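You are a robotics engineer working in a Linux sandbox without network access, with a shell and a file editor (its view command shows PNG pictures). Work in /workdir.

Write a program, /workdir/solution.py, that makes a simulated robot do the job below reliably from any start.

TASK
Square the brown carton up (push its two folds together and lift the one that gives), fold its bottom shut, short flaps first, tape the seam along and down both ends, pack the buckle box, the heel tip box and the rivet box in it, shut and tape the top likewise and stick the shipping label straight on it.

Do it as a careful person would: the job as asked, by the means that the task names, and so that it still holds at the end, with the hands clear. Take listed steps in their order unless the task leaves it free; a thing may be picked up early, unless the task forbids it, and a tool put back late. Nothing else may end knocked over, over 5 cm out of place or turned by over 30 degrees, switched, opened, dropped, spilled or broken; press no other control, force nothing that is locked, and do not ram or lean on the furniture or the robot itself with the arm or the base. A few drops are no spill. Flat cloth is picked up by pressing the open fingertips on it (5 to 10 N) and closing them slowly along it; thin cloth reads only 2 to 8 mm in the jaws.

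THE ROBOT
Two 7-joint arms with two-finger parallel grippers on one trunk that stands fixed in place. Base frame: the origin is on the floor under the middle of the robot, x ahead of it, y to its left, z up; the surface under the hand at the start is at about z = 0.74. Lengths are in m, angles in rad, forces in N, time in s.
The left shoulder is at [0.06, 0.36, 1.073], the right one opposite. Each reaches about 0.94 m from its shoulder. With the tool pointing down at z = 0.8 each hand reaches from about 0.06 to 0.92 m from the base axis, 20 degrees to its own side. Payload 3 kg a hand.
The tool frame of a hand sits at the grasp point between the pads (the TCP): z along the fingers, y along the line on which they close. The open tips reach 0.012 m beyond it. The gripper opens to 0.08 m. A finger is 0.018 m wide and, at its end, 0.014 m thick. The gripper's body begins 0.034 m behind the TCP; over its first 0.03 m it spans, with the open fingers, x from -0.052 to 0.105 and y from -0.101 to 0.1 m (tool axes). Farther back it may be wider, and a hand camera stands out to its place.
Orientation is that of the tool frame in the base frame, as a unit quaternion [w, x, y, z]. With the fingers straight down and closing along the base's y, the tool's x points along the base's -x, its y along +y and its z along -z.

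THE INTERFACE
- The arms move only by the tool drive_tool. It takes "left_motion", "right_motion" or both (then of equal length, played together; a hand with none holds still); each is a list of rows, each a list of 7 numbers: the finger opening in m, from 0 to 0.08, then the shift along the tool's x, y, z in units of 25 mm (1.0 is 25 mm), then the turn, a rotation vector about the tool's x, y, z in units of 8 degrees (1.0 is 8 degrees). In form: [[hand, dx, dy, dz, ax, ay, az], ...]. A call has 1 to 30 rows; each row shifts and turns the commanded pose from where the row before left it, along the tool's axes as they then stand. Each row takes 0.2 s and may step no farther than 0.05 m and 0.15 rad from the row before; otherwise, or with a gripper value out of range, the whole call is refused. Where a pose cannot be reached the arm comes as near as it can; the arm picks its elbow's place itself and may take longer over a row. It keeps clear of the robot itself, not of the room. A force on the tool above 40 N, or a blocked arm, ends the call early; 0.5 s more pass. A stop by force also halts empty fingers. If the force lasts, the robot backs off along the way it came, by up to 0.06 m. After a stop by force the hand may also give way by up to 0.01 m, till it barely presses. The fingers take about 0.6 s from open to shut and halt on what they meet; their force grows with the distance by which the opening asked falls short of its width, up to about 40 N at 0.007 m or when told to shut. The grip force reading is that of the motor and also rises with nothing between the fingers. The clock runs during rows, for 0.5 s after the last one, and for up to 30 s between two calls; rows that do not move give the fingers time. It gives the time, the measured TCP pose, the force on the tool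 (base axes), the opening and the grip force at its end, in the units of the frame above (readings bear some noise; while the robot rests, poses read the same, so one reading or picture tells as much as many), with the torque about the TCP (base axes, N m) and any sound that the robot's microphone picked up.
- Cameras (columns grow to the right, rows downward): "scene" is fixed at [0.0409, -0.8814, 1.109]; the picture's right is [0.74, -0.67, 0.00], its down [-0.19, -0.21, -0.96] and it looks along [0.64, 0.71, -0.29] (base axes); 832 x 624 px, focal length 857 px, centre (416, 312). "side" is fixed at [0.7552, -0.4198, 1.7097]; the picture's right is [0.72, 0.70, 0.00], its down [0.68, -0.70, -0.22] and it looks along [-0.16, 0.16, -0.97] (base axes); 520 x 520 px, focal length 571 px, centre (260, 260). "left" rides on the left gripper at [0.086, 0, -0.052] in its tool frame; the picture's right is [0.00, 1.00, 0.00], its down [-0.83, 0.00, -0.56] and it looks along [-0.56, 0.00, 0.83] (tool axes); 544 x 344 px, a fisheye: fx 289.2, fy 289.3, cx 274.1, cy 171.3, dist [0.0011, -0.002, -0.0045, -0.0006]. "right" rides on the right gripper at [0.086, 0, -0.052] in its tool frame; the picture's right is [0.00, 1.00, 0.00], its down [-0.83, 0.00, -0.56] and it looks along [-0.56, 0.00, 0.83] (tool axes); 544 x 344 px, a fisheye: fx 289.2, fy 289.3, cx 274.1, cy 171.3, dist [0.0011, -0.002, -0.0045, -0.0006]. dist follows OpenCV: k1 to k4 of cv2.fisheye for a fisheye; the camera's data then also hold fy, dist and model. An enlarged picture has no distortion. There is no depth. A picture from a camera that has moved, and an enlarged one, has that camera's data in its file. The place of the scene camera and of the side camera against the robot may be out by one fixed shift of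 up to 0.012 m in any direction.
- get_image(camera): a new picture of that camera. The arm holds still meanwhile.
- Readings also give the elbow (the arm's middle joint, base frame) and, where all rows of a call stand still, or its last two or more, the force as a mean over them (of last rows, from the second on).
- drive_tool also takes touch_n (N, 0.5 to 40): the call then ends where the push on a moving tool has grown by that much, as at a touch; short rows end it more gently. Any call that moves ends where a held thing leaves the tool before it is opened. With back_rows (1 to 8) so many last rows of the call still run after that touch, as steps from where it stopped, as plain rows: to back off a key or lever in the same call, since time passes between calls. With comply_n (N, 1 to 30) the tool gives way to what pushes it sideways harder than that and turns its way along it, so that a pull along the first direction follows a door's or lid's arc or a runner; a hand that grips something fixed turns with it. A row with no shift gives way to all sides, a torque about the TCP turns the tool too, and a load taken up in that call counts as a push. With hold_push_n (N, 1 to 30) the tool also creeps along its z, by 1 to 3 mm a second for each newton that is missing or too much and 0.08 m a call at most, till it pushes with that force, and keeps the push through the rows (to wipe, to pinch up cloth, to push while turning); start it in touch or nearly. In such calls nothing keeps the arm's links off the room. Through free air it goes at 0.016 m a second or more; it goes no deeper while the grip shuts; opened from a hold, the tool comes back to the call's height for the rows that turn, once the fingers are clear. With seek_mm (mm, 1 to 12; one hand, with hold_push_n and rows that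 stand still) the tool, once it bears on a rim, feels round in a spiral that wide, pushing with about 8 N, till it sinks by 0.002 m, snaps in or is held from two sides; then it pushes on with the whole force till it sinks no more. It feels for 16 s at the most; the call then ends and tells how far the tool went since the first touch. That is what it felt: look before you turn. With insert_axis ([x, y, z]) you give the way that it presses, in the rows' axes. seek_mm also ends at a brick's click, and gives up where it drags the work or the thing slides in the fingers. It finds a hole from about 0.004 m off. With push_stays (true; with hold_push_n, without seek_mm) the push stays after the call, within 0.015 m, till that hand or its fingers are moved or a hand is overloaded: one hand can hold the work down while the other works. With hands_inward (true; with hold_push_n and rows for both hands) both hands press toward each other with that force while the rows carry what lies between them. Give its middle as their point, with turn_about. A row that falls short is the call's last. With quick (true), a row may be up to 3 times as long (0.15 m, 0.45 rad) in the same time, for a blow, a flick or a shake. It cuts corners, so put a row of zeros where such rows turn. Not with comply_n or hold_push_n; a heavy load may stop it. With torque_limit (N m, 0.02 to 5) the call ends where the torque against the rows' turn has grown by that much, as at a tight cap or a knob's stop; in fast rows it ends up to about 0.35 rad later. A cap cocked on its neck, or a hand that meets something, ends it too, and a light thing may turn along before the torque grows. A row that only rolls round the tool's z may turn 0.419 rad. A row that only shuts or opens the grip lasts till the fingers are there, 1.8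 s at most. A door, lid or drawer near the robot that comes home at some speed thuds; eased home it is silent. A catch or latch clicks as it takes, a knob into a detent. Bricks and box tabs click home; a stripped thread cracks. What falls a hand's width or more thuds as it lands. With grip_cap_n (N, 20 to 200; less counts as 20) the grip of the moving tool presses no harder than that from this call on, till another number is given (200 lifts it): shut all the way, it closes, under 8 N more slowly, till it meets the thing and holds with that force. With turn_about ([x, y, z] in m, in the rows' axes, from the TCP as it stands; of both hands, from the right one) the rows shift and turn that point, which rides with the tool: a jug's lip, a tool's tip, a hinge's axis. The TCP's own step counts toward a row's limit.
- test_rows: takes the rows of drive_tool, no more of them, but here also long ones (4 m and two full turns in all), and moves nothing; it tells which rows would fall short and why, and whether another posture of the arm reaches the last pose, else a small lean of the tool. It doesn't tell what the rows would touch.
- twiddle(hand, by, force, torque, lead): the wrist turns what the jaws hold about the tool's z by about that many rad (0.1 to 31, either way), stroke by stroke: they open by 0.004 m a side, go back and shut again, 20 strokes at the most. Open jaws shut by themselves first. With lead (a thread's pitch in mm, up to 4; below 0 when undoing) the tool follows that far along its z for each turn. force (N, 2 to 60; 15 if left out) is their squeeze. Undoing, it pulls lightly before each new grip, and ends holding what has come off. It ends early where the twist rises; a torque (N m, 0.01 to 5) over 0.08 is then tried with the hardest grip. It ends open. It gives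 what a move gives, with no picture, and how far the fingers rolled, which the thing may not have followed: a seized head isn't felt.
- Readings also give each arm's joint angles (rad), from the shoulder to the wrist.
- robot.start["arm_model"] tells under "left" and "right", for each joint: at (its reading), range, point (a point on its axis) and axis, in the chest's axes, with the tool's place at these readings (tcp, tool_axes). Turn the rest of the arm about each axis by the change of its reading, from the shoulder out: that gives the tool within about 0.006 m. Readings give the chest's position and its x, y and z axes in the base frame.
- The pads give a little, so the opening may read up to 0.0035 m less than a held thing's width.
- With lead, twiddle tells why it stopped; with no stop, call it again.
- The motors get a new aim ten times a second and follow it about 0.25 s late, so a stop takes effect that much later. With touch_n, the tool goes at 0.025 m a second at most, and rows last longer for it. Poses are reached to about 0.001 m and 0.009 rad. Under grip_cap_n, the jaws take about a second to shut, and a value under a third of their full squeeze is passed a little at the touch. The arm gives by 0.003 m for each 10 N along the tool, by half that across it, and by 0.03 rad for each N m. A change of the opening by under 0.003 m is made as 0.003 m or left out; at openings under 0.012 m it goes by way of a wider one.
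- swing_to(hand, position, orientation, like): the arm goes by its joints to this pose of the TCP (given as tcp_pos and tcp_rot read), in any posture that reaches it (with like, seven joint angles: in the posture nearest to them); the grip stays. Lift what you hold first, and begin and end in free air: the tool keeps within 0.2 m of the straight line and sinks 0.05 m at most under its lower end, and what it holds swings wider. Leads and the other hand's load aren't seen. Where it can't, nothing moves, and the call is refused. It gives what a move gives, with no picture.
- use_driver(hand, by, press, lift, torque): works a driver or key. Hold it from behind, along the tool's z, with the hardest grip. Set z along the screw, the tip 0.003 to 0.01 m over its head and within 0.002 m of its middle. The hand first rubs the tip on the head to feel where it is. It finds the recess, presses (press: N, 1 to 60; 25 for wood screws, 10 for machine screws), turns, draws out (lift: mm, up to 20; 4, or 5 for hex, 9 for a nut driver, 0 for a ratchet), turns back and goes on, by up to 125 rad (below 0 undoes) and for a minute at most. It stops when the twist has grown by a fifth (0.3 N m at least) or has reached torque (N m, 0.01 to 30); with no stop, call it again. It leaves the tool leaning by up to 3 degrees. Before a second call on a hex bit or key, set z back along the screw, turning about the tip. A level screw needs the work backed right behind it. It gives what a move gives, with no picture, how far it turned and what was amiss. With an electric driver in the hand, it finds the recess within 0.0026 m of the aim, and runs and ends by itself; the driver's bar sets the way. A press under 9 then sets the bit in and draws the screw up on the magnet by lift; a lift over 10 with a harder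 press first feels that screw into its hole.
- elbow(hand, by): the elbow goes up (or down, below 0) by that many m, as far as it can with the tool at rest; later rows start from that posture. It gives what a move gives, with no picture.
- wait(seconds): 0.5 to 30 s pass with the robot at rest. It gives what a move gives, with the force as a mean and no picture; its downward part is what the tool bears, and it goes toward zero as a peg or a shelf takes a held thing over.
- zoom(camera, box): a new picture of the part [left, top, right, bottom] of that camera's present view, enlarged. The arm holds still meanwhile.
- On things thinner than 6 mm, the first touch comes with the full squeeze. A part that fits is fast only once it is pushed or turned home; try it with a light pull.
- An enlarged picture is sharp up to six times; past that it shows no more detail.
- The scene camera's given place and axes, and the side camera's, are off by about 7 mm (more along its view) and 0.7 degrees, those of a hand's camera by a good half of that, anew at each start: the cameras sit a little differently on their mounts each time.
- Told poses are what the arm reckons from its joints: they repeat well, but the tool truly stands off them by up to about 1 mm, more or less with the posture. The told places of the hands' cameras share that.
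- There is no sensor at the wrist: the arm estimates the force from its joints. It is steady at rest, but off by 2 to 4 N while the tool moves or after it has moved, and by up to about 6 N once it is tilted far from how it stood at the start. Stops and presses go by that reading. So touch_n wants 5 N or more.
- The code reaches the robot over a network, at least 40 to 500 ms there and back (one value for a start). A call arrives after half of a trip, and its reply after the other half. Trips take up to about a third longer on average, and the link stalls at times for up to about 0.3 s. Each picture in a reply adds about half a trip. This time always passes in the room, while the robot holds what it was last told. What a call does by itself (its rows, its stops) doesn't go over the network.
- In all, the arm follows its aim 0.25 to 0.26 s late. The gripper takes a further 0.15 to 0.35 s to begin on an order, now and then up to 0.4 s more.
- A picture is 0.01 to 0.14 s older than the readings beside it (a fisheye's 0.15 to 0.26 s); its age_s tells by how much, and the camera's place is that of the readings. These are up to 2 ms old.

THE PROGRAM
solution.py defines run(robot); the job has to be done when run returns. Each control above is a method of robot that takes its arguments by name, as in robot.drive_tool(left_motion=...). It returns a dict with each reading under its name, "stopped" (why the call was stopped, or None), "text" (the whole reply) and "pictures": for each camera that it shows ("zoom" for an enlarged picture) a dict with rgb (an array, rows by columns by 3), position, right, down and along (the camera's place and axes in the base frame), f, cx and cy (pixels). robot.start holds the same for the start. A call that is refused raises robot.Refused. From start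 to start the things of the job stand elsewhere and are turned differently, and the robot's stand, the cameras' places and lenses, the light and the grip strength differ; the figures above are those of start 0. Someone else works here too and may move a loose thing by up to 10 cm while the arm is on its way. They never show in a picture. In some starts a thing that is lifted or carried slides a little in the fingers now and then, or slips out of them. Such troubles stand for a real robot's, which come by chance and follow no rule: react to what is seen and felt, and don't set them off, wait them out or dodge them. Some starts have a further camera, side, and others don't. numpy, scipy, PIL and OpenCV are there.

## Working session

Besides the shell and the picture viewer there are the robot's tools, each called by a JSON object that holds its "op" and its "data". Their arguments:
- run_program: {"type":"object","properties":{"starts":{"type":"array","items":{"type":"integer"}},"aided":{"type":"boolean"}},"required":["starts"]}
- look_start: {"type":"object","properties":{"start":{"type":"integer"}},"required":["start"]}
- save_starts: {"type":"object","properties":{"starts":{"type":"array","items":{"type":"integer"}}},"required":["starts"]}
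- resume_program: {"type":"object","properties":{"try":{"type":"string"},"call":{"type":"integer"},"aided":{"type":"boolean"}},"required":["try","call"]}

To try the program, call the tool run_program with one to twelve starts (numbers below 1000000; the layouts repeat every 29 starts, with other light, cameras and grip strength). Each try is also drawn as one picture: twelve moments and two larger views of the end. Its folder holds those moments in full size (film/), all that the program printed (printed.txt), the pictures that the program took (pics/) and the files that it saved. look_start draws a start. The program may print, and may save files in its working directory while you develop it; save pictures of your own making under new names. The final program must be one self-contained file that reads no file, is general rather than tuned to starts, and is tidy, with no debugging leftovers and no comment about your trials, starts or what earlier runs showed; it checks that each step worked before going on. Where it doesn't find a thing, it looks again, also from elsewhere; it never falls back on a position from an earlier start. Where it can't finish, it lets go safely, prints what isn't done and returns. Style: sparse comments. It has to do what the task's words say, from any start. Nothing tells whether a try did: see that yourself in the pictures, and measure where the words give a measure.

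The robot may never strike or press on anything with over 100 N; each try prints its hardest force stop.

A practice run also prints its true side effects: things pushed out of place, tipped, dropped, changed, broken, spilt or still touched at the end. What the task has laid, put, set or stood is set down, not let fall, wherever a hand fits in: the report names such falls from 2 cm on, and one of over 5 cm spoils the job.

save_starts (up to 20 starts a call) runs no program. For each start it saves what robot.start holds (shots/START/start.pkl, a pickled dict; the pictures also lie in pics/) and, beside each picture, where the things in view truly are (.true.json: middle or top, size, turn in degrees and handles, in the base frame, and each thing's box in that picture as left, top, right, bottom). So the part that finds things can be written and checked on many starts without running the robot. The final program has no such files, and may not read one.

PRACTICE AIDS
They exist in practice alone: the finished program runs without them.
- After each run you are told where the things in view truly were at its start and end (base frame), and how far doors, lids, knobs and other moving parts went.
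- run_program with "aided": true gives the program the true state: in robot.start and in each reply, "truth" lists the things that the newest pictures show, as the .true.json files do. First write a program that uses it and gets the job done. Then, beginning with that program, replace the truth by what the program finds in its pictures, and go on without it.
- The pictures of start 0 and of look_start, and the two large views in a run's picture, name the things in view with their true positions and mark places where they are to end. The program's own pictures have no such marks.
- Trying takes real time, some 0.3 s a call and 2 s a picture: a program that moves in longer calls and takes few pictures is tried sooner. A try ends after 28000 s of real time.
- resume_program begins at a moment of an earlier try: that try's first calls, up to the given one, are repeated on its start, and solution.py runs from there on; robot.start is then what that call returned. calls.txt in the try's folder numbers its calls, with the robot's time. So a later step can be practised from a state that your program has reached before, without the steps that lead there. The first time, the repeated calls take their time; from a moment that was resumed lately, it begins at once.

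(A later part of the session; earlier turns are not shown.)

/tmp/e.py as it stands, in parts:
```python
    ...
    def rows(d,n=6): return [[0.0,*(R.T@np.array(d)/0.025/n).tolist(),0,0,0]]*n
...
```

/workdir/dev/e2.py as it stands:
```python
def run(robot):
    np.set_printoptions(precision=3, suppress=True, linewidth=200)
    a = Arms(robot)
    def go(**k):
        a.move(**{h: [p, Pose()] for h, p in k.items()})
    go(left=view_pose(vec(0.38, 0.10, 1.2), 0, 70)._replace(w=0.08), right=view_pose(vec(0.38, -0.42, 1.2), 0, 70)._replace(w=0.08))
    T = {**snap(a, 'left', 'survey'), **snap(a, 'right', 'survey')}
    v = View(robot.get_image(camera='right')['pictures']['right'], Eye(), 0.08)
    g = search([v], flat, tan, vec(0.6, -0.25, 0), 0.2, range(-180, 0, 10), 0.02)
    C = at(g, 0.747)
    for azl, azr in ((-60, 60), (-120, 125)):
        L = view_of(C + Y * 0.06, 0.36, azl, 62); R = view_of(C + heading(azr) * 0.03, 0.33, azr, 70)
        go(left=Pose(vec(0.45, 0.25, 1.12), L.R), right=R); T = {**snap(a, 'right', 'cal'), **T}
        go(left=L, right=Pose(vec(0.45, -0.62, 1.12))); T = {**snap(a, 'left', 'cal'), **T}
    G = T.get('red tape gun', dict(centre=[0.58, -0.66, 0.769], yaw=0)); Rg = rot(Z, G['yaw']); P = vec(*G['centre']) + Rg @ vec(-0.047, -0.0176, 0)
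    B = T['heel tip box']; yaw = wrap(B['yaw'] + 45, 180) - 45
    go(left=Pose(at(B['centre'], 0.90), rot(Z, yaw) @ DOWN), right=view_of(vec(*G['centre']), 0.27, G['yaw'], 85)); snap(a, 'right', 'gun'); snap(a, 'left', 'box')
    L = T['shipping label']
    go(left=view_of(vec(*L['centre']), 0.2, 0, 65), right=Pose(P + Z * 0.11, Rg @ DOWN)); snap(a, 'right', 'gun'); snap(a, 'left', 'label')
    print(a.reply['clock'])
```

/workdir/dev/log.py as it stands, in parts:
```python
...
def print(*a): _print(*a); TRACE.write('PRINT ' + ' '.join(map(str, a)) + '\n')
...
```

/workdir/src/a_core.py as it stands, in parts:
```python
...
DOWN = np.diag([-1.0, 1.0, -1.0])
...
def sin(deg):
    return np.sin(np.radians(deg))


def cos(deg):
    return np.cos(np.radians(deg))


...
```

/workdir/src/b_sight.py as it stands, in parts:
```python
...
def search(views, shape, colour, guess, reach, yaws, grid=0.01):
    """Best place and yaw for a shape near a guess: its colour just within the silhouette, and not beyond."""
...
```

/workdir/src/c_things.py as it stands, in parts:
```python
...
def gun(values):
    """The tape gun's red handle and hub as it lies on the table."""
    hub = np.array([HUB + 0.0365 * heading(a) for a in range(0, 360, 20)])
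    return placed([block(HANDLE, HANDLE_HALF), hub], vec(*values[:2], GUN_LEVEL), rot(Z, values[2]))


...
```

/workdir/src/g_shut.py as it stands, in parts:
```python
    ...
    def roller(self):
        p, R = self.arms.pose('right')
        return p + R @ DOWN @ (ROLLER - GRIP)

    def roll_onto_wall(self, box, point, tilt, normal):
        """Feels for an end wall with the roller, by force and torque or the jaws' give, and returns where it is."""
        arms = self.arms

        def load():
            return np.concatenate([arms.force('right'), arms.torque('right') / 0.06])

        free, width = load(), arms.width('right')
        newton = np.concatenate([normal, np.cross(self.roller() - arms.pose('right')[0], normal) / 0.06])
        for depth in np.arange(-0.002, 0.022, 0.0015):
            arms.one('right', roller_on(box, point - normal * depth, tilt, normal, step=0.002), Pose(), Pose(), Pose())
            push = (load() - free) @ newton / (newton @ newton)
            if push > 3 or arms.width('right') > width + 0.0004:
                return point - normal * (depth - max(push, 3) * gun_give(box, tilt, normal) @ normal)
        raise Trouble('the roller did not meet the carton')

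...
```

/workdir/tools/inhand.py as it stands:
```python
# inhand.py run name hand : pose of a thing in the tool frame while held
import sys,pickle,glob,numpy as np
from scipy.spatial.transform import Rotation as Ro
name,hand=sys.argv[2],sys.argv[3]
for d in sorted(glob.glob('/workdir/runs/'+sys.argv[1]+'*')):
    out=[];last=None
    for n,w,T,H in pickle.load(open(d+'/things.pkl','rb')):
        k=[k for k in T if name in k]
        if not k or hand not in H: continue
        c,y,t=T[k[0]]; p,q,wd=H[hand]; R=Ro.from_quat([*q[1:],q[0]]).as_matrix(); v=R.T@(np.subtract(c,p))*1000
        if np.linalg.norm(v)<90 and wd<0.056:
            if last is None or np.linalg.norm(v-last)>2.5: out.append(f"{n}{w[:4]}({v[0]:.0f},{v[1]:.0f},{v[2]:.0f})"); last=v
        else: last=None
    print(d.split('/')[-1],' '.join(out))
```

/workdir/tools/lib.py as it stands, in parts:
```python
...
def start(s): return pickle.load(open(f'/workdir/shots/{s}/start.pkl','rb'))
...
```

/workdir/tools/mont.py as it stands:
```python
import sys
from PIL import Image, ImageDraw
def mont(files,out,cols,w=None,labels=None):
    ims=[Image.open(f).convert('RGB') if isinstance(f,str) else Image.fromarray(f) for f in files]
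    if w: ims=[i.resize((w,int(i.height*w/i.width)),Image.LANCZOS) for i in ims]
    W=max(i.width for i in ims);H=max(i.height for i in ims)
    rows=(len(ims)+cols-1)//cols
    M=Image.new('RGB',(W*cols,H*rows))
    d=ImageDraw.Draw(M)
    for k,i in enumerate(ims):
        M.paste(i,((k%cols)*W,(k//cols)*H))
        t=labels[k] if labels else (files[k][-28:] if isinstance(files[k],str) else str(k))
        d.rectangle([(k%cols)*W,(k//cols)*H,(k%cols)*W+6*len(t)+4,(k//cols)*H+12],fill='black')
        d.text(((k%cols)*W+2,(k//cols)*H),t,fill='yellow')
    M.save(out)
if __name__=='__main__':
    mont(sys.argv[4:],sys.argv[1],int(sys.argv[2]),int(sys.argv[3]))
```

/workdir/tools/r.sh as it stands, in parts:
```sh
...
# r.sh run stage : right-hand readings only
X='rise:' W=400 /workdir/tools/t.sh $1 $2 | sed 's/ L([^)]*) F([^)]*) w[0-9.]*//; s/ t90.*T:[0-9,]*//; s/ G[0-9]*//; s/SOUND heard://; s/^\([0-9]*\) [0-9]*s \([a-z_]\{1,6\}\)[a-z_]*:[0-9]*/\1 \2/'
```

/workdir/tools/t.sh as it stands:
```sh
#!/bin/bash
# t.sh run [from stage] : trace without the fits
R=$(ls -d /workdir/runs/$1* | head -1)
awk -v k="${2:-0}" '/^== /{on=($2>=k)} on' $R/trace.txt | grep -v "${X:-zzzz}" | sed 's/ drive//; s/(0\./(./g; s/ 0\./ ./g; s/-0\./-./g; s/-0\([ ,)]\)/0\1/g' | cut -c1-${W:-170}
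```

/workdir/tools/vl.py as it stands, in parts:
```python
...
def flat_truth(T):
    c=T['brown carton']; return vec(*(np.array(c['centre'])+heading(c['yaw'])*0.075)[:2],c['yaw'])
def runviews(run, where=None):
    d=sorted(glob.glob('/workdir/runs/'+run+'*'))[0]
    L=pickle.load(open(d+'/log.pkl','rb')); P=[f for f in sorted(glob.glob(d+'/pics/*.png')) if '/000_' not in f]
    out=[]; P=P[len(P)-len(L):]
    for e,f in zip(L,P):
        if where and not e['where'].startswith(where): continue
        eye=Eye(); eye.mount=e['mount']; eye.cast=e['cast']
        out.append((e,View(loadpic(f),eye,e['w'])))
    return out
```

```bash
cd /workdir && cat > tools/rol.py <<'E'
# rol.py run_start first last : nominal roller and true gun centre against the carton's true middle (mm)
import sys,pickle,glob,numpy as np
from scipy.spatial.transform import Rotation as Ro
ROLLER,GRIP=np.array([0.1405,-0.0505,0]),np.array([-0.047,-0.0176,0]); DOWN=np.diag([-1.,1,-1])
for a in sys.argv[2:]:
    d='/workdir/runs/'+a; print('--',a); mid=None; rows=pickle.load(open(d+'/things.pkl','rb')); prev=None
    import re
    for i,(n,w,T,H) in enumerate(rows):
        if 'brown carton' in T:
            c,y,t=T['brown carton']; c=np.array(c); yaw=(y+90)%180-90; al=np.array([np.cos(np.radians(yaw)),np.sin(np.radians(yaw)),0]); ac=np.array([-al[1],al[0],0]); mid=c+ac*0.0768
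        if not re.search(sys.argv[1],w) or 'right' not in H: continue
        if w.startswith('roll_onto') and rows[i+1][1].startswith('roll_onto'): continue
        p,q,wd=H['right']; R=Ro.from_quat([*q[1:],q[0]]).as_matrix(); r=p+R@DOWN@(ROLLER-GRIP)-mid
        g=T.get('red tape gun'); s=''
        if g: v=DOWN@R.T@(np.subtract(g[0],p))*1000; s=f'gun({v[0]:.1f},{v[1]:.1f},{v[2]:.1f})'
        print(n,w[:16],f'roller({r@al*1000:.1f},{r@ac*1000:.1f},{r[2]*1000:.1f}) w{wd*1000:.1f}',s)
E
python3 tools/rol.py 'tape_far_end|roll_onto|tape_seam:1340' 069_start10 069_start24 069_start3 | awk '/^--/{c=0} c++<5'
```

```text
-- 069_start10
137 tape_far_end:131 roller(127.0,5.2,4.0) w22.0 gun(47.9,17.0,2.4)
140 roll_onto_wall:1 roller(122.0,3.8,2.7) w22.0 gun(48.2,17.5,2.2)
141 tape_far_end:131 roller(107.1,4.4,60.2) w22.5 gun(48.3,19.9,1.7)
142 tape_seam:1340 roller(66.5,6.2,62.5) w27.3 gun(39.4,28.5,1.7)
-- 069_start24
129 tape_far_end:131 roller(130.2,3.2,5.3) w22.0 gun(46.1,16.9,-0.2)
135 roll_onto_wall:1 roller(120.5,4.6,2.4) w22.0 gun(46.3,17.6,-0.8)
136 tape_far_end:131 roller(101.8,5.6,59.6) w23.1 gun(45.8,20.8,-0.3)
137 tape_seam:1340 roller(58.8,6.3,53.5) w29.4 gun(37.2,31.4,-0.7)
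-- 069_start3
137 tape_far_end:131 roller(128.1,6.0,3.2) w22.0 gun(42.1,17.4,1.4)
141 roll_onto_wall:1 roller(120.9,6.3,2.6) w22.0 gun(42.2,17.4,1.0)
142 tape_far_end:131 roller(95.9,7.7,58.4) w22.0 gun(42.9,17.1,2.0)
143 tape_seam:1340 roller(49.5,8.0,58.5) w22.0 gun(42.5,17.5,1.6)
```

```bash
cd /workdir && python3 tools/inhand.py 069 'tape gun' right | cut -c1-330; f(){ awk -v a=$2 -v b=$3 '$1>=a && $1<=b && /^[0-9]/' runs/069_start$1/trace.txt | sed -E 's/ drive//; s/ t90.*T:[-0-9,]*//; s/([ (-])0\./\1./g; s/SOUND heard://' | cut -c1-160; echo; }; f 6 125 131; f 8 143 149; f 6 174 180
```

```text
069_start1 16pick(-46,17,-0) 128pick(-44,17,1)
069_start10 16pick(-43,16,1) 131pick(-47,16,1) 136stra(-48,17,-2) 141tape(-48,20,-2) 142tape(-39,29,-2) 143tape(-47,17,-2) 159put_(-46,16,0)
069_start21 121pick(-45,18,2)
069_start24 121pick(-44,18,2) 127stra(-42,18,18) 128stra(-46,17,1) 136tape(-46,21,0) 137tape(-37,31,1) 138tape(-50,18,1) 154put_(-51,18,9) 155put_(-51,18,5)
069_start3 16pick(-44,17,0) 130pick(-43,17,0) 320pick(-42,16,2)
069_start6 111pick(-45,18,1) 116stra(-42,17,17) 117stra(-45,17,1) 159pick(-48,18,1) 164stra(-46,17,3) 174tape(-38,29,2) 175tape(-48,17,3) 192put_(-50,18,1)
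069_start8 16pick(-41,17,0) 130pick(-44,18,2) 179pick(-43,17,-0) 211cut_(-44,15,-1) 214tape(-43,17,-1) 372pick(-42,18,1) 404cut_(-43,15,2) 408put_(-42,18,2)
069_start9 16pick(-42,17,0) 123pick(-43,17,0) 324pick(-45,17,0)
125 272s tape_seam:1340 L(.523 -.184 .925) F(2 0 14) w33.4 R(.694 -.148 1.103) F(-0 -1 6) w22.1 T0.55 G29 C(.598 -.250 .864) y12  rip, rip
126 274s tape_seam:1341 L(.482 .013 .998) F(4 0 2) w34.2 R(.694 -.148 1.103) F(-1 -2 6) w22.1 T0.89 G30 C(.598 -.249 .864) y12
127 281s tape_seam:1342 R(.548 -.178 1.115) F(-2 -2 4) w22.1 T0.09 G29 C(.598 -.249 .864) y12  rip, rip, rip
128 288s tape_seam:1342 R(.410 -.206 1.084) F(-2 -2 5) w22.1 T-.39 G29 C(.598 -.249 .864) y12  rip, rip, rip, rip
129 290s tape_seam:1342 R(.380 -.213 1.071) F(-1 -0 4) w22.1 T-.59 G29 C(.598 -.249 .864) y12
130 292s tape_seam:1344 L(.582 -.124 .929) F(-1 -1 2) w0.0 C(.598 -.249 .864) y12
131 293s bear:223 L(.582 -.124 .929) F(-1 -1 6) w0.0 C(.598 -.249 .864) y12

143 290s tape_seam:1340 L(.508 -.253 .926) F(-0 0 15) w34.5 R(.682 -.231 1.103) F(3 4 4) w22.0 T0.45 G40 C(.577 -.325 .864) y7  rip, rip
144 293s tape_seam:1341 L(.488 -.053 .996) F(0 -0 -0) w35.1 C(.576 -.325 .864) y7
145 300s tape_seam:1342 R(.534 -.247 1.114) F(3 3 3) w22.0 T-.26 G40 C(.576 -.325 .864) y7  rip, rip, rip
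146 307s tape_seam:1342 R(.394 -.263 1.084) F(2 2 0) w22.0 T-.70 G40 C(.576 -.325 .864) y7  rip, rip, rip, rip
147 309s tape_seam:1342 R(.363 -.266 1.071) F(4 3 -0) w22.0 T-.88 G40 C(.576 -.325 .864) y7
148 311s tape_seam:1344 L(.573 -.200 .930) F(2 -1 3) w0.0 C(.576 -.325 .864) y7
149 312s bear:223 L(.573 -.200 .929) F(0 -0 7) w0.0 C(.576 -.325 .864) y7

174 378s tape_seam:1340 L(.523 -.182 .925) F(1 -0 16) w33.4 R(.696 -.145 1.108) F(7 0 14) w27.8 T-.83 G29 C(.598 -.245 .864) y12
175 381s tape_seam:1341 L(.482 .013 .997) F(0 -0 2) w33.6 R(.693 -.145 1.098) F(-2 -2 -4) w22.1 T0.10 G28 C(.447 -.281 .864) y16  snap
176 388s tape_seam:1342 R(.547 -.177 1.111) F(-2 -1 -3) w22.1 T0.46 G29 C(.447 -.281 .864) y16
177 394s tape_seam:1342 R(.409 -.206 1.081) F(-1 -1 -4) w22.1 T0.40 G29 C(.409 -.287 .866) y12 t91 w90 B:90,90,90,90 T:,0,,1
178 397s tape_seam:1342 R(.379 -.213 1.068) F(-1 -1 -3) w22.1 T0.48 G29 C(.200 -.579 .153) y-20 t87 B:,,, T:,,,  thud, thud
179 399s tape_seam:1344 L(.582 -.124 .927) F(-0 -1 -0) w0.0 C(.249 -.750 .124) y-20
180 400s bear:223 L(.582 -.124 .924) F(-1 -0 -1) w0.0 R(.379 -.213 1.069) F(-2 -3 -4) w22.1 T0.54 G29 C(.249 -.750 .124) y-20
```

```bash
cd /workdir && f(){ awk -v a=$2 -v b=$3 '$1>=a && $1<=b && /^[0-9]/' runs/069_start$1/trace.txt | sed -E 's/ drive//; s/ t90.*T:[-0-9,]*//; s/([ (-])0\./\1./g; s/SOUND heard://; s/R\(.*G[0-9]+//' | cut -c1-160; echo; }; f 6 131 137; f 8 149 155; f 3 148 154; f 9 141 147; grep -n "bear:" runs/069_start*/trace.txt | awk -F: '{print $1}' | uniq -c
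```

```text
131 293s bear:223 L(.582 -.124 .929) F(-1 -1 6) w0.0 C(.598 -.249 .864) y12
132 294s bear:223 L(.582 -.125 .928) F(-2 0 11) w0.0 C(.598 -.250 .864) y12
133 295s bear:223 L(.582 -.125 .928) F(-1 -1 15) w0.0 C(.598 -.250 .864) y12
134 296s bear:223 L(.582 -.125 .927) F(-2 -1 18) w0.0 C(.598 -.250 .864) y12
135 297s bear:223 L(.582 -.125 .927) F(-2 -1 18) w0.0 C(.598 -.250 .864) y12
136 298s bear:223 L(.582 -.126 .927) F(-4 -0 21) w0.0 C(.598 -.251 .864) y12
137 300s let_go:882 L(.583 -.126 .927) F(-3 -1 21) w0.0  C(.598 -.251 .864) y12  snap

149 312s bear:223 L(.573 -.200 .929) F(0 -0 7) w0.0 C(.576 -.325 .864) y7
150 313s bear:223 L(.573 -.201 .929) F(-0 0 11) w0.0 C(.577 -.325 .864) y7
151 314s bear:223 L(.573 -.201 .928) F(-1 1 14) w0.0 C(.577 -.326 .864) y7
152 315s bear:223 L(.573 -.201 .928) F(-1 0 17) w0.0 C(.577 -.326 .864) y7
153 316s bear:223 L(.573 -.201 .928) F(-1 0 18) w0.0 C(.577 -.326 .864) y7
154 316s bear:223 L(.573 -.201 .928) F(-1 0 18) w0.0 C(.577 -.326 .864) y7
155 319s let_go:882 L(.573 -.202 .928) F(-2 1 19) w0.0  C(.577 -.326 .864) y7  snap

148 324s tape_seam:1344 L(.581 -.152 .929) F(-1 0 5) w0.0  C(.594 -.278 .864) y10
149 325s bear:223 L(.581 -.153 .929) F(-1 1 8) w0.0  C(.594 -.278 .864) y10
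150 326s bear:223 L(.581 -.153 .928) F(-1 0 13) w0.0  C(.594 -.279 .864) y10
151 326s bear:223 L(.581 -.153 .928) F(-2 1 16) w0.0  C(.594 -.279 .864) y10
152 327s bear:223 L(.581 -.153 .928) F(-3 1 19) w0.0  C(.594 -.279 .864) y10
153 333s tape_near_end:1326 L(.581 -.153 .928) F(-2 1 18) w0.0  C(.594 -.279 .864) y10  rip
154 334s roll_onto_wall:1288 L(.581 -.153 .928) F(-2 1 18) w0.0  C(.594 -.279 .864) y10

141 293s tape_seam:1342  C(.629 -.255 .864) y12
142 296s tape_seam:1344 L(.613 -.128 .929) F(-0 2 4) w0.0  C(.629 -.255 .864) y12
143 297s bear:223 L(.613 -.128 .929) F(-1 2 8) w0.0  C(.629 -.255 .864) y12
144 298s bear:223 L(.613 -.129 .929) F(-2 3 12) w0.0  C(.629 -.256 .864) y12
145 298s bear:223 L(.613 -.129 .928) F(-1 1 16) w0.0  C(.629 -.256 .864) y12
146 299s bear:223 L(.613 -.129 .928) F(-2 2 18) w0.0  C(.629 -.256 .864) y12
147 300s bear:223 L(.613 -.129 .928) F(-2 2 19) w0.0  C(.629 -.256 .864) y12

      9 runs/069_start1/trace.txt
     12 runs/069_start10/trace.txt
     12 runs/069_start21/trace.txt
     12 runs/069_start24/trace.txt
     20 runs/069_start3/trace.txt
     18 runs/069_start6/trace.txt
     36 runs/069_start8/trace.txt
     23 runs/069_start9/trace.txt
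```

```bash
cd /workdir && X='rise:' W=185 tools/t.sh 069_start21 4 | sed -n '1,48p' | sed -E 's/ t90.*T:[-0-9,]*//' | grep -v "bear:\|fit fit_carton\|pinch"
```

```text
== 4 tape_shut after call 107
108 240s find_carton:1171 L(.533 -.137 1.118) F(0 0 1) w80.0 R(.533 -.400 1.119) F(0 0 0) w80.0 C(.585 -.344 .864) y4
111 243s hold_shut:1269 L(.521 -.264 1.079) F(0 0 0) w80.0 R(.470 -.581 1.082) F(0 2 0) w80.0 C(.585 -.344 .864) y4
   SHORT left h: row 10 (row 10: the arm is stretched; short by .008 m and .07 rad)[[0.899, 1.018, .126, .466, -.106, 1.658, .955]]
112 247s hold_shut:1270 L(.521 -.265 .928) F(0 -1 9) w33.1 C(.584 -.346 .864) y2
115 252s find:815 L(.521 -.266 .926) F(-1 -1 11) w33.3 R(.575 -.712 1.002) F(0 0 1) w80.0 C(.584 -.346 .864) y2
   fit find (.6445 -.7364) (-6.4) m0.65
117 254s pick:827 L(.521 -.266 .926) F(-1 -1 10) w33.3 R(.595 -.749 .901) F(0 1 0) w80.0 C(.584 -.346 .864) y2
   fit pick (.6462 -.7363) (-6.3) m0.92
119 256s pick:832 L(.521 -.266 .926) F(-1 -1 10) w33.3 R(.598 -.748 .801) F(0 0 2) w60.0 C(.584 -.346 .864) y2
120 257s pick:833 L(.521 -.266 .926) F(0 -1 11) w33.3 R(.597 -.749 .771) F(-1 1 1) w60.0 C(.584 -.346 .864) y2
121 259s pick:833 L(.521 -.266 .926) F(0 -1 10) w33.3 R(.597 -.749 .771) F(-1 1 3) w22.0 C(.584 -.346 .864) y2
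122 260s pick:833 L(.521 -.266 .926) F(0 -1 10) w33.3 R(.597 -.749 .771) F(0 1 2) w22.0 C(.584 -.346 .864) y2
123 261s pick:836 L(.521 -.266 .926) F(-1 -1 10) w33.3 R(.597 -.749 .801) F(-2 1 -5) w22.0 C(.584 -.346 .864) y2
127 271s straighten_gun:1297 L(.521 -.266 .929) F(-2 1 6) w33.9 R(.720 -.475 1.129) F(3 0 5) w0.0 T-.28 G14 C(.584 -.346 .864) y2 STOP row 30 (right hand)
PRINT Trying again: a held thing slipped out
128 273s let_go:884 L(.521 -.267 .933) F(-1 0 5) w53.1 R(.720 -.475 1.129) F(2 0 5) w20.0 C(.584 -.347 .864) y3
129 274s let_go:886 L(.521 -.265 .956) F(0 -1 0) w53.6 R(.722 -.505 1.129) F(3 1 5) w20.0 C(.582 -.345 .864) y2
131 281s find_carton:1171 L(.533 -.136 1.114) F(0 -1 0) w79.5 R(.533 -.399 1.117) F(0 0 0) w80.0 C(.581 -.345 .864) y2
134 284s hold_shut:1269 L(.519 -.265 1.078) F(0 -1 -1) w79.5 R(.469 -.580 1.079) F(0 0 1) w80.0 C(.581 -.345 .864) y2
   SHORT left h: row 9 (row 9: the arm is stretched; short by .005 m and .035 rad)[[0.918, 1.051, .072, .403, -.061, 1.688, .918]]
135 289s hold_shut:1270 L(.520 -.266 .926) F(-2 1 9) w34.2 C(.580 -.342 .864) y1
139 294s find:815 L(.520 -.266 .926) F(0 -1 12) w34.2 R(.645 -.467 1.000) F(-1 0 0) w80.0 C(.580 -.343 .864) y1
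   fit find (.8469 -.6141) (-18.2) m0.22
141 296s find:815 L(.520 -.266 .926) F(0 -1 12) w34.2 R(.650 -.405 1.045) F(-1 -1 0) w80.0 C(.580 -.343 .864) y1
   fit find (.9113 -.6132) (150.8) m0.28
143 300s find:815 L(.520 -.266 .926) F(-1 -1 13) w34.2 R(.639 -.530 1.044) F(-1 1 -1) w80.0 C(.580 -.342 .864) y1
   fit find (.9067 -.5587) (11.4) m0.29
145 303s find:815 L(.520 -.266 .926) F(0 -1 12) w34.2 R(.575 -.462 1.132) F(0 0 -1) w80.0 C(.580 -.342 .864) y1
   fit find (1.0221 -.5714) (13.9) m0.31
PRINT Trying again: the tape gun was not found
147 306s let_go:884 L(.520 -.266 .932) F(-1 -1 5) w53.9 R(.575 -.462 1.133) F(-1 0 0) w80.0 C(.580 -.341 .864) y0
148 307s let_go:886 L(.520 -.265 .949) F(-1 -1 0) w54.8 R(.578 -.462 1.162) F(0 1 0) w80.0 C(.580 -.340 .864) y0
150 312s find_carton:1171 L(.538 -.132 1.117) F(0 -1 0) w80.0 R(.532 -.400 1.117) F(-1 0 0) w80.0 C(.579 -.340 .864) y0
153 315s hold_shut:1269 L(.519 -.264 1.078) F(0 0 1) w80.0 R(.469 -.580 1.079) F(-2 1 0) w80.0 C(.579 -.340 .864) y0
154 319s hold_shut:1270 L(.520 -.264 .926) F(0 -2 9) w33.3 C(.579 -.341 .864) y0
```

```bash
cd /workdir && ls runs/069_start21/pics | tail -22 | grep png | tr '\n' ' '; python3 - <<'E'
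import pickle,glob
from PIL import Image
for n,w,T,H in pickle.load(open('runs/069_start21/things.pkl','rb')):
    if 123<=n<=150 and 'red tape gun' in T: print(n,w,T['red tape gun'])
fs=sorted(glob.glob('runs/069_start21/pics/*right.png'))
import re
sel=[f for f in fs if 130<=int(re.findall(r'/(\d+)_',f)[-1])<=147][:4]
print(sel)
ims=[Image.open(f) for f in sel]
if ims:
    W=Image.new('RGB',(1088,688))
    for i,m in enumerate(ims): W.paste(m,(i%2*544,i//2*344))
    W.save('v/a.png')
E
```

```text
173_right.png 175_right.png 177_right.png 183_left.png 184_right.png 191_right.png 193_right.png 195_right.png 197_right.png 203_left.png 204_right.png 123 pick:836 ([0.644, -0.736, 0.798], -6.0, 0)
124 bear:223 ([0.644, -0.737, 0.798], -6.0, 0)
125 bear:223 ([0.644, -0.737, 0.798], -6.0, 0)
126 bear:223 ([0.644, -0.737, 0.798], -6.0, 0)
['runs/069_start21/pics/134_right.png', 'runs/069_start21/pics/137_right.png', 'runs/069_start21/pics/144_right.png', 'runs/069_start21/pics/146_right.png']
```

View /workdir/runs/069_start21/film.png

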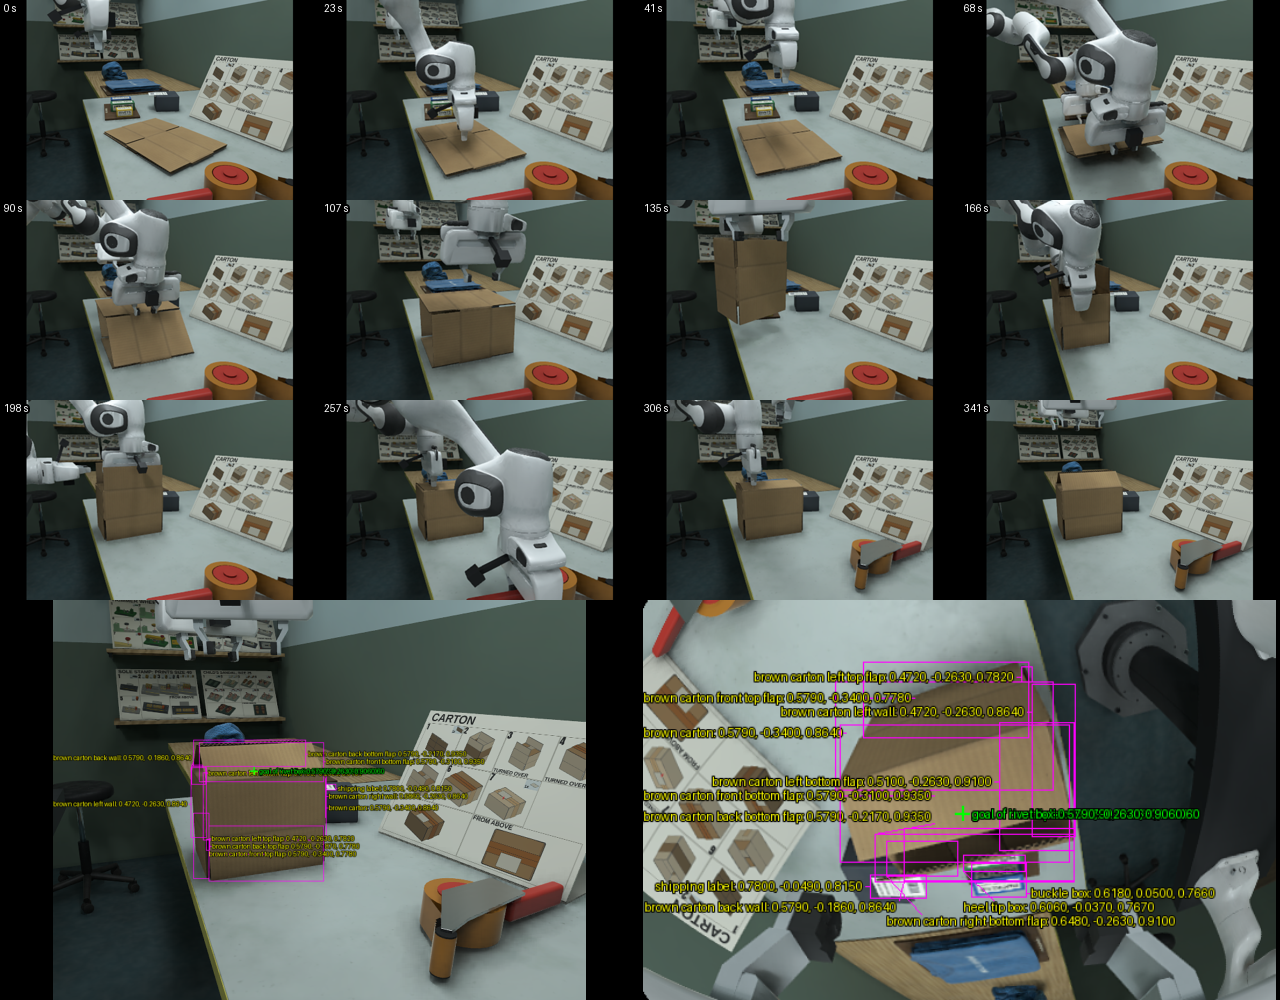

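```bash
cd /workdir && grep -H "left the tool\|held thing" runs/*/trace.txt | grep -v PRINT | sed -E 's/runs.//; s/.trace.txt//; s/ C\(.*STOP/ STOP/; s/([ (-])0\./\1./g' | cut -c1-200; grep -l "slipped out" runs/*/trace.txt; echo; for d in runs/0[56]*; do [ -f $d/trace.txt ] && echo -n "$(basename $d):$(grep -c 'straighten_gun' $d/trace.txt) "; done; echo; grep -h "127 " runs/069_start21/calls.txt | cut -c1-300; grep -h "^12[2-7] " runs/069_start21/trace.txt | cut -c1-250 | tail -3
```

```text
049_start7:18 21s take_gun:794 drive R(.478 -.513 .800) F(-1 0 -1) w0.0 T-.09 STOP row 4 (right hand): the held thing left the tool; the commanded pose i
049_start7:FAILED 1 square_up: Trouble('stopped in row 4 (right hand): the held thing left the tool; the commanded pose is now the measured one') at square_up:938 lay_flat_ready:861 take_gun:794 one:1
057_start24:210 454s tape_seam:1238 drive L(.483 -.177 .928) F(-1 0 7) w33.3 R(.610 -.535 1.040) F(0 2 2) w0.0 T0.07 STOP row 6 (right hand): the held thing left the tool; the commanded pose i SOUND h
058_start24:135 298s straighten_gun:1248 drive L(.512 -.179 .929) F(1 3 6) w33.6 R(.599 -.629 .975) F(-1 0 0) w0.0 T-.20 STOP row 11 (right hand): the held thing left the tool; the commanded pose 
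060_start2:216 448s put_in:1382 drive R(.560 -.075 .970) F(1 2 -1) w42.1 STOP row 6 (right hand): the held thing left the tool; the commanded pose i SOUND heard: thud
069_start21:127 271s straighten_gun:1297 drive L(.521 -.266 .929) F(-2 1 6) w33.9 R(.720 -.475 1.129) F(3 -0 5) w0.0 T-.28 G14 STOP row 30 (right hand): the held thing left the tool; the commanded pos
runs/057_start24/trace.txt
runs/058_start24/trace.txt
runs/060_start2/trace.txt
runs/069_start21/trace.txt

050_start7:0 052_start7:0 054_start7:0 055_start7:0 056_start7:0 057_start13:0 057_start15:0 057_start16:0 057_start21:0 057_start24:0 057_start4:0 058_start13:4 058_start15:4 058_start16:0 058_start21:0 058_start24:1 058_start4:4 060_start0:8 060_start1:0 060_start16:4 060_start2:4 060_start21:0 060_start24:0 060_start3:6 060_start5:6 061_start5:2 062_start5:2 063_start5:2 064_start5:2 065_start5:0 066_start16:0 067_start5:2 068_start5:2 069_start1:2 069_start10:2 069_start21:1 069_start24:2 069_start3:4 069_start6:4 069_start8:6 069_start9:4 
127 271.2 s drive_tool
125 263s bear:223 drive L(0.521 -0.266 0.926) F(-1 -1 14) w33.3 R(0.597 -0.749 0.801) F(-2 1 -5) w22.0 T0.13 G25 C(0.584 -0.346 0.864) y2 t90 w90 B:90,90,90,90 T:0,,,1
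126 264s bear:223 drive L(0.521 -0.266 0.926) F(-2 -0 16) w33.3 R(0.597 -0.749 0.801) F(-2 1 -5) w22.0 T0.13 G26 C(0.584 -0.346 0.864) y2 t90 w90 B:90,90,90,90 T:0,,,1
127 271s straighten_gun:1297 drive L(0.521 -0.266 0.929) F(-2 1 6) w33.9 R(0.720 -0.475 1.129) F(3 -0 5) w0.0 T-0.28 G14 C(0.584 -0.346 0.864) y2 t90 w90 B:90,90,87,86 T:0,,1,1 STOP row 30 (right hand): the held thing left the tool; the commanded pos
```

```bash
cd /workdir && X='rise:\|fit fit' W=215 tools/t.sh 069_start1 5 | sed -E 's/ w[0-9]+ B:.*T:[-0-9,]*//' | head -26; awk '$1>=160 && $1<=181' runs/069_start1/joints.txt | cut -c1-75 | tail -14; echo; for s in 3 8 9; do grep -E "tip_onto|bear|upend" runs/069_start$s/joints.txt | awk -v s=$s '/tip_onto/{on=1} on' | cut -c1-70| head -7 | sed -n '1p;5,7p'; done
```

```text
== 5 turn_over after call 172
173 355s find_carton:1171 L(.532 -.050 1.117) F(-1 0 0) w80.0 R(.531 -.314 1.118) F(-1 0 0) w80.0 C(.598 -.255 .864) y14 t90
176 362s tip_onto_end:1124 L(.495 -.107 .884) F(3 1 0) w40.0 R(.539 -.288 .885) F(-5 -1 -3) w40.0 C(.598 -.255 .864) y14 t90
177 363s tip_onto_end:1124 L(.496 -.110 .884) F(2 5 -1) w40.0 R(.539 -.286 .885) F(-4 -6 -3) w40.0 C(.600 -.257 .864) y14 t90
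178 364s bear:223 L(.496 -.110 .884) F(1 9 0) w40.0 R(.539 -.286 .885) F(-2 -10 -2) w40.0 C(.600 -.258 .864) y14 t90
179 368s tip_onto_end:1128 L(.516 -.096 .967) F(2 12 -1) w40.0 R(.542 -.276 .970) F(-4 -12 -4) w40.0 C(.577 -.259 .915) y6 t92
   SHORT left h: row 16 (row 16: joint 2, 7 at its end (1 is at the shoulder); short by .007 m and .14 rad)[[-.634, 1.735, 1.269, 2.206, -.904, -.234, 2.046]]
PRINT Trying again: an arm fell short
180 369s let_go:884 L(.516 -.097 .968) F(2 12 -2) w59.5 R(.542 -.276 .971) F(-5 -13 -4) w60.2 C(.571 -.260 .913) y6 t92
181 371s let_go:886 L(.509 -.071 .967) F(3 0 -2) w60.1 R(.545 -.300 .971) F(-4 0 -2) w60.1 C(.432 -.272 .864) y4 t90
183 378s posture:1104 L(.522 -.029 1.124) F(1 0 -1) w80.0 R(.524 -.332 1.124) F(-2 -2 0) w80.0 C(.432 -.272 .864) y4 t90
   fit posture (.4273 -.1966) (4.0 89.7 79.9 81.1 82.5 82.3) m0.93
   fit posture (.4833 -.1931) (3.8) m0.37
   fit posture (.4337 -.1847) (115.1 91.6 6.3 6.4 -7.2 3.9) m0.26
   posture -> bottom_up
186 382s find_carton:1171 L(.378 -.065 1.117) F(0 -1 0) w80.0 R(.379 -.329 1.117) F(-2 0 0) w80.0 C(.432 -.272 .864) y4 t90
189 390s tip_onto_end:1124 L(.356 -.110 .885) F(2 9 -1) w40.0 R(.369 -.291 .885) F(-3 -8 -1) w39.9 C(.433 -.274 .864) y3 t90
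190 394s tip_onto_end:1128 L(.448 -.095 .971) F(4 8 -1) w40.0 R(.456 -.276 .971) F(-7 -7 -4) w40.2 C(.487 -.262 .910) y2 t91
   SHORT left h: row 20 (row 20: joint 2, 7 at its end (1 is at the shoulder); short by .003 m and .017 rad)[[-.688, 1.723, 1.248, 2.382, -.798, -.232, 2.018]]
PRINT Trying again: an arm fell short
191 396s let_go:884 L(.448 -.095 .970) F(3 8 -1) w60.1 R(.457 -.276 .971) F(-5 -8 -3) w59.7 C(.481 -.262 .908) y2 t90
192 398s let_go:886 L(.446 -.069 .970) F(3 0 -2) w60.1 R(.457 -.303 .971) F(-5 1 -2) w60.2 C(.692 -.231 .790) y174 t90 B:,90,90,90 T:0,,1,1
194 406s posture:1104 L(.406 -.053 1.089) F(2 0 -1) w80.0 R(.410 -.329 1.091) F(-3 -1 -2) w80.0 C(.692 -.231 .790) y174 t90 B:,90,, T:,,1,1
   SHORT left h: row 15 (row 15: joint 5, 6 at its end (1 is at the shoulder); short by .002 m and .07 rad)[[-.555, .637, 1.573, 1.904, 2.855, -.574, 1.288]]
   fit posture (.6011 -.1477) (-5.6 102.8 85.4 89.8 83.5 90.0) m0.33
   fit posture (.6213 -.1803) (84.7) m0.52
162 put_gun:849 (-0.32 0.24 0.96 2.09 0.06 0.65 0.78) (-0.15 0.41 -0.30 2.4
163 put_gun:850 (-0.32 0.24 0.96 2.09 0.06 0.65 0.78) (-0.19 0.46 -0.26 2.4
164 put_gun:851 (-0.32 0.24 0.96 2.09 0.06 0.65 0.78) (-0.19 0.46 -0.26 2.4
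165 rise:752 (-0.32 0.24 0.96 2.09 0.06 0.65 0.78) (-0.04 -0.08 -0.47 2.40 
166 rise:752 (-0.34 0.21 0.98 2.08 0.09 0.69 0.76) (-0.05 -0.18 -0.45 2.33 
167 find_carton:1171 (-0.33 0.29 1.13 1.79 -0.25 1.14 -0.34) (0.33 -0.29 -0
170 is_taped:1365 (-0.32 -0.14 1.26 2.00 0.12 1.05 0.12) (0.23 0.62 -0.19 1
173 find_carton:1171 (-0.31 0.33 1.14 1.77 -0.28 1.15 -0.33) (0.37 -0.29 -0
176 tip_onto_end:1124 (-0.48 1.72 1.06 2.10 -1.07 -0.53 1.52) (0.10 0.73 -0
177 tip_onto_end:1124 (-0.47 1.72 1.07 2.09 -1.07 -0.53 1.52) (0.12 0.73 -0
178 bear:223 (-0.47 1.72 1.07 2.09 -1.07 -0.53 1.52) (0.12 0.73 -0.42 1.98 
179 tip_onto_end:1128 (-0.63 1.74 1.27 2.21 -0.90 -0.23 2.05) (0.20 0.48 -0
180 let_go:884 (-0.63 1.74 1.27 2.21 -0.91 -0.23 2.04) (0.20 0.48 -0.50 2.1
181 let_go:886 (-0.72 1.74 1.25 2.28 -0.92 -0.22 2.03) (0.15 0.50 -0.51 2.1

177 tip_onto_end:1124 (0.13 0.69 0.53 2.10 2.21 1.06 -0.67) (-0.06 0.6
184 upend:1066 (-0.36 -0.59 1.42 2.48 -1.63 0.80 -0.57) (-0.15 -0.25 -
185 upend:1067 (-1.02 -1.00 2.04 1.94 -1.29 0.72 0.99) (-0.16 -0.25 -0
186 upend:1068 (-1.02 -1.00 2.04 1.94 -1.30 0.72 0.99) (-0.16 -0.25 -0
229 tip_onto_end:1124 (0.27 0.72 0.47 2.00 2.21 1.04 -0.61) (0.03 0.70
236 upend:1066 (0.49 0.05 0.65 2.37 -1.93 1.31 -0.68) (0.08 -0.23 -0.6
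237 upend:1067 (0.68 0.77 0.60 1.81 -2.15 1.60 0.81) (0.08 -0.23 -0.61
238 upend:1068 (0.68 0.77 0.61 1.81 -2.15 1.60 0.81) (0.08 -0.23 -0.61
173 tip_onto_end:1124 (-0.12 0.80 0.73 2.06 2.08 0.93 -0.70) (-0.04 0.
177 tip_onto_end:1128 (-0.42 0.57 0.87 2.00 1.57 1.01 -0.12) (-0.06 0.
181 upend:1066 (-0.60 -1.26 1.38 2.47 -1.42 0.14 -0.49) (-0.12 -0.29 -
182 upend:1067 (-0.91 -1.48 1.74 2.02 -0.70 0.29 0.71) (-0.12 -0.29 -0
```

```bash
cd /workdir && cat > tools/jm.py <<'E'
# jm.py runglob... : per function, least margin to joint limits and q6 (singularity), over runs
import sys,glob,re,numpy as np,collections
lo=np.array([-2.86,-1.73,-2.86,.105,-2.86,-.576,-3.65]); hi=np.array([2.86,1.73,2.86,3.04,2.86,3.12,2.08])
D=collections.defaultdict(list)
for g in sys.argv[1:]:
  for d in sorted(glob.glob('/workdir/runs/'+g+'*')):
    try: L=open(d+'/joints.txt').read().splitlines()
    except: continue
    for l in L:
        m=re.match(r'(\d+) (\w+):\d+ \((.*)\) \((.*)\)',l)
        if not m: continue
        for h,k in (('L',3),('R',4)):
            q=np.array(m.group(k).split(),float); mg=np.minimum(q-lo,hi-q)
            D[(m.group(2),h)].append((mg.min(),int(mg.argmin())+1,d.split('/')[-1].replace('start',''),m.group(1),q))
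for k,v in D.items():
    bad=collections.OrderedDict()
    for x in sorted(v,key=lambda x:x[0]):
        if x[0]<0.15: bad.setdefault(x[2],x)
    if bad and k[0] not in ('bear','let_go','rise'): print(k,len({x[2] for x in v}),' '.join(f"{x[2]}@{x[3]}:q{x[1]}={x[4][x[1]-1]:.2f}" for x in list(bad.values())[:6]))
E
python3 tools/jm.py 058 060 067 068 069; for d in runs/0{58,60,69}_*; do [ -f $d/joints.txt ] && grep -B1 -m1 "tip_onto" $d/joints.txt | sed -E 's/^[0-9]+ [a-z_]+:[0-9]+ (\([^)]*\)).*/\1/; s/0\././g' | tr '\n' ' ' | awk -v d=$(basename $d) 'NF{print d, $0}'; done
```

```text
('posture', 'L') 19 069_1@197:q5=2.88
('tape_seam', 'R') 17 060_0@403:q4=3.02 058_15@152:q4=3.00 058_4@146:q4=2.99 058_13@146:q4=2.98 060_16@139:q4=2.98 060_3@146:q4=2.98
('roll_onto_wall', 'R') 17 060_0@404:q4=3.01 058_4@147:q4=2.99 058_15@153:q4=2.98 058_13@147:q4=2.97 060_16@140:q4=2.97 060_3@147:q4=2.97
('tip_onto_end', 'L') 13 069_1@179:q2=1.74 060_3@264:q2=1.70
('tape_near_end', 'R') 6 069_8@204:q4=2.92 069_3@153:q4=2.90 067_5@144:q4=2.89
058_start13 (.33 .23 .48 1.71 -.07 1.14 -.40) (.18 .70 .47 2.04 2.02 1.09 -.54) 
058_start15 (.14 .15 .60 1.80 -.04 1.11 -.47) (.03 .70 .52 2.09 1.89 1.11 -.51) 
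058_start4 (-.02 .51 1.09 1.57 -.45 1.24 -.11) (-.34 1.49 1.31 1.90 1.53 .27 -.75) 
060_start0 (-1.41 -.38 2.00 1.72 .43 1.20 -.74) (-1.87 -.78 2.44 2.13 2.45 1.62 -.20) 
060_start16 (-1.40 -.29 1.99 1.79 .36 1.16 -.73) (-1.89 -.78 2.41 2.16 2.40 1.68 -.21) 
060_start2 (.41 .30 .46 1.61 -.10 1.17 -.35) (.16 .77 .56 1.96 2.00 1.01 -.54) 
060_start3 (-.28 .40 1.17 1.72 -.35 1.18 -.27) (-.59 1.70 1.40 2.07 1.10 .09 -.52) 
069_start1 (-.31 .33 1.14 1.77 -.28 1.15 -.33) (-.48 1.72 1.06 2.10 -1.07 -.53 1.52) 
069_start3 (.24 .22 .53 1.72 -.07 1.13 -.45) (.13 .69 .53 2.10 2.21 1.06 -.67) 
069_start8 (.46 .29 .38 1.61 -.07 1.16 -.37) (.27 .72 .47 2.00 2.21 1.04 -.61) 
069_start9 (.01 .29 .74 1.67 -.16 1.16 -.44) (-.12 .80 .73 2.06 2.08 .93 -.70) 
```

```bash
cd /workdir && sed -n 1,200p tools/lib.py | grep -n "def \|^class" | head -30; python3 - <<'E'
import pickle,numpy as np
s=pickle.load(open('/workdir/shots/0/start.pkl','rb'))
m=s['arm_model']['left']
print({k:(np.round(v,3).tolist() if k!='joints' else None) for k,v in m.items()} if isinstance(m,dict) and 'joints' in m else str(m)[:900])
for j in m.get('joints',[]): print(j)
print([k for k in s.keys()])
E
```

```text
6:def loadpic(f):
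10:def start(s): return pickle.load(open(f'/workdir/shots/{s}/start.pkl','rb'))
11:def truth(s):
16:def lastrun(k=-1): return sorted(glob.glob('/workdir/runs/*'),key=lambda f:int(os.path.basename(f).split('_')[0]))[k]
18:def margin(arm,q): return np.minimum(q-arm.lim[:,0],arm.lim[:,1]-q)
19:def follow(arm,path,q,pull=0.02):
24:def best(arm,path,n=12,seed=0):
32:def interp(a,b,n):
{'at': [0.46338, 0.11798, 0.13177, 1.88146, -0.01693, 1.14371, 0.60179], 'range': [[-2.86234, 2.86234], [-1.72788, 1.72788], [-2.86234, 2.86234], [0.10472, 3.03687], [-2.86234, 2.86234], [-0.57596, 3.12414], [-3.64774, 2.07694]], 'point': [[0.06, 0.36, 0.0], [0.06, 0.36, 0.0], [0.0933, 0.3434, 0.3138], [0.1611, 0.2974, 0.3042], [0.4782, 0.0815, 0.22], [0.4782, 0.0815, 0.22], [0.5507, 0.0317, 0.113]], 'axis': [[0.0, 0.0, -1.0], [0.447, 0.8945, 0.0], [-0.1053, 0.0526, -0.993], [0.5599, 0.8284, -0.0155], [-0.7503, 0.5148, 0.4146], [0.5657, 0.8246, 0.0], [0.0004, -0.0002, 1.0]], 'slides': [False, False, False, False, False, False, False], 'tcp': [0.5507, 0.0317, 0.013], 'tool_axes': [[-1.0, -0.0005, 0.0004], [-0.0005, 1.0, 0.0003], [-0.0004, 0.0002, -1.0]]}
['stopped', 'text', 'clock', 'left_tcp_pos', 'left_tcp_rot', 'left_contact_force', 'left_ft_torque', 'left_width', 'left_grasp_force', 'left_joint angles', 'left_elbow', 'right_tcp_pos', 'right_tcp_rot', 'right_contact_force', 'right_ft_torque', 'right_width', 'right_grasp_force', 'right_joint angles', 'right_elbow', 'chest position', 'chest axes', 'pictures', 'arm_model']
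```

```bash
cd /workdir && sed -n 1,40p tools/lib.py; ls tools; sed -n 1,45p tools/kin.py 2>/dev/null
```

```text
import json,glob,sys,os
from PIL import Image
exec(open('/workdir/dev/base.py').read()); exec(open('/workdir/dev/cam.py').read())
sys.path.insert(0,'/workdir/tools')
from mont import mont
def loadpic(f):
    f=f.replace('.png','').replace('.json',''); c=json.load(open(f+'.json'))
    c={k:(np.array(v) if isinstance(v,list) else v) for k,v in c.items()}
    c['rgb']=np.array(Image.open(f+'.png').convert('RGB')); return c
def start(s): return pickle.load(open(f'/workdir/shots/{s}/start.pkl','rb'))
def truth(s):
    T={}
    for f in glob.glob(f'/workdir/shots/{s}/pics/*.true.json'):
        for t in json.load(open(f))['things']: T[t['name']]=t
    return T
def lastrun(k=-1): return sorted(glob.glob('/workdir/runs/*'),key=lambda f:int(os.path.basename(f).split('_')[0]))[k]
exec(open('/workdir/dev/kin.py').read())
def margin(arm,q): return np.minimum(q-arm.lim[:,0],arm.lim[:,1]-q)
def follow(arm,path,q,pull=0.02):
    out=[]
    for p,R in path:
        q,e=arm.ik(p,R,q,iters=12,pull=pull,margin=0.02); out.append((q,e))
    return out
def best(arm,path,n=12,seed=0):
    rng=np.random.default_rng(seed); res=[]
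    for k in range(n):
        q=arm.at if k==0 else rng.uniform(arm.lim[:,0]*0.7,arm.lim[:,1]*0.7)
        q,e=arm.ik(*path[0],q,iters=80,pull=0.05)
        if e>3e-3: continue
        o=follow(arm,path,q); res.append((max(e for q,e in o),min(margin(arm,q).min() for q,e in o),o[0][0],o[-1][0],min(arm.fk(q)[2][3][2] for q,e in o)))
    return sorted(res,key=lambda r:(r[0]>2e-3,-r[1]))
def interp(a,b,n):
    rv=Rot.from_matrix(a[1].T@b[1]).as_rotvec()
    return [(a[0]+(b[0]-a[0])*k/n,a[1]@Rot.from_rotvec(rv*k/n).as_matrix()) for k in range(1,n+1)]
ed.py
inhand.py
jm.py
k1.py
lay.py
lib.py
mont.py
r.sh
rol.py
s.sh
t.sh
tab.py
tabs.py
tape.py
th.py
v.sh
vl.py
x.sh
```

```bash
cd /workdir && cat dev/kin.py; cat > tools/sw.py <<'E'
# sw.py runs... : swivel (deg, + = elbow outward) at each look of the carton
import sys,glob,re
exec(open('/workdir/tools/lib.py').read())
S=start(0); A={h:Kin(S,h) for h in ('left','right')} if 'Kin' in globals() else None
E
```

```text
class Arm:
    def __init__(s,model,chest=A(0,0,1.073)):
        s.at=A(*model['at']); s.lim=np.array(model['range']); s.pt=np.array(model['point'])+chest; s.ax=np.array([unit(a) for a in model['axis']])
        s.tcp=A(*model['tcp'])+chest; u,_,v=np.linalg.svd(np.array(model['tool_axes']).T); s.R=u@v
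        s.K=[np.array([[0,-a[2],a[1]],[a[2],0,-a[0]],[-a[1],a[0],0]]) for a in s.ax]; s.KK=[k@k for k in s.K]
    def fk(s,q):
        R=np.eye(3); t=np.zeros(3); P=[];X=[]
        for i in range(7):
            P.append(R@s.pt[i]+t); X.append(R@s.ax[i]); d=q[i]-s.at[i]
            Q=np.eye(3)+np.sin(d)*s.K[i]+(1-np.cos(d))*s.KK[i]
            t=t+R@(s.pt[i]-Q@s.pt[i]); R=R@Q
        return R@s.tcp+t,R@s.R,np.array(P),np.array(X)
    def ik(s,p,R,q,iters=60,margin=0.05,pull=0.0):
        q=np.array(q,float); mid=s.lim.mean(1)
        for _ in range(iters):
            a,Q,P,X=s.fk(q); e=np.r_[p-a,0.3*Rot.from_matrix(R@Q.T).as_rotvec()]
            if np.linalg.norm(e)<3e-4 and not pull: break
            J=np.vstack([np.cross(X,a-P).T,0.3*X.T]); Ji=J.T@np.linalg.inv(J@J.T+4e-4*np.eye(6))
            d=Ji@e
            if pull:
                u=(q-mid)/(0.5*(s.lim[:,1]-s.lim[:,0])); d+=(np.eye(7)-Ji@J)@(-pull*u**5)
            d*=min(1,0.3/max(np.abs(d).max(),1e-9))
            q=np.clip(q+d,s.lim[:,0]+margin,s.lim[:,1]-margin)
        return q,np.linalg.norm(e)
```

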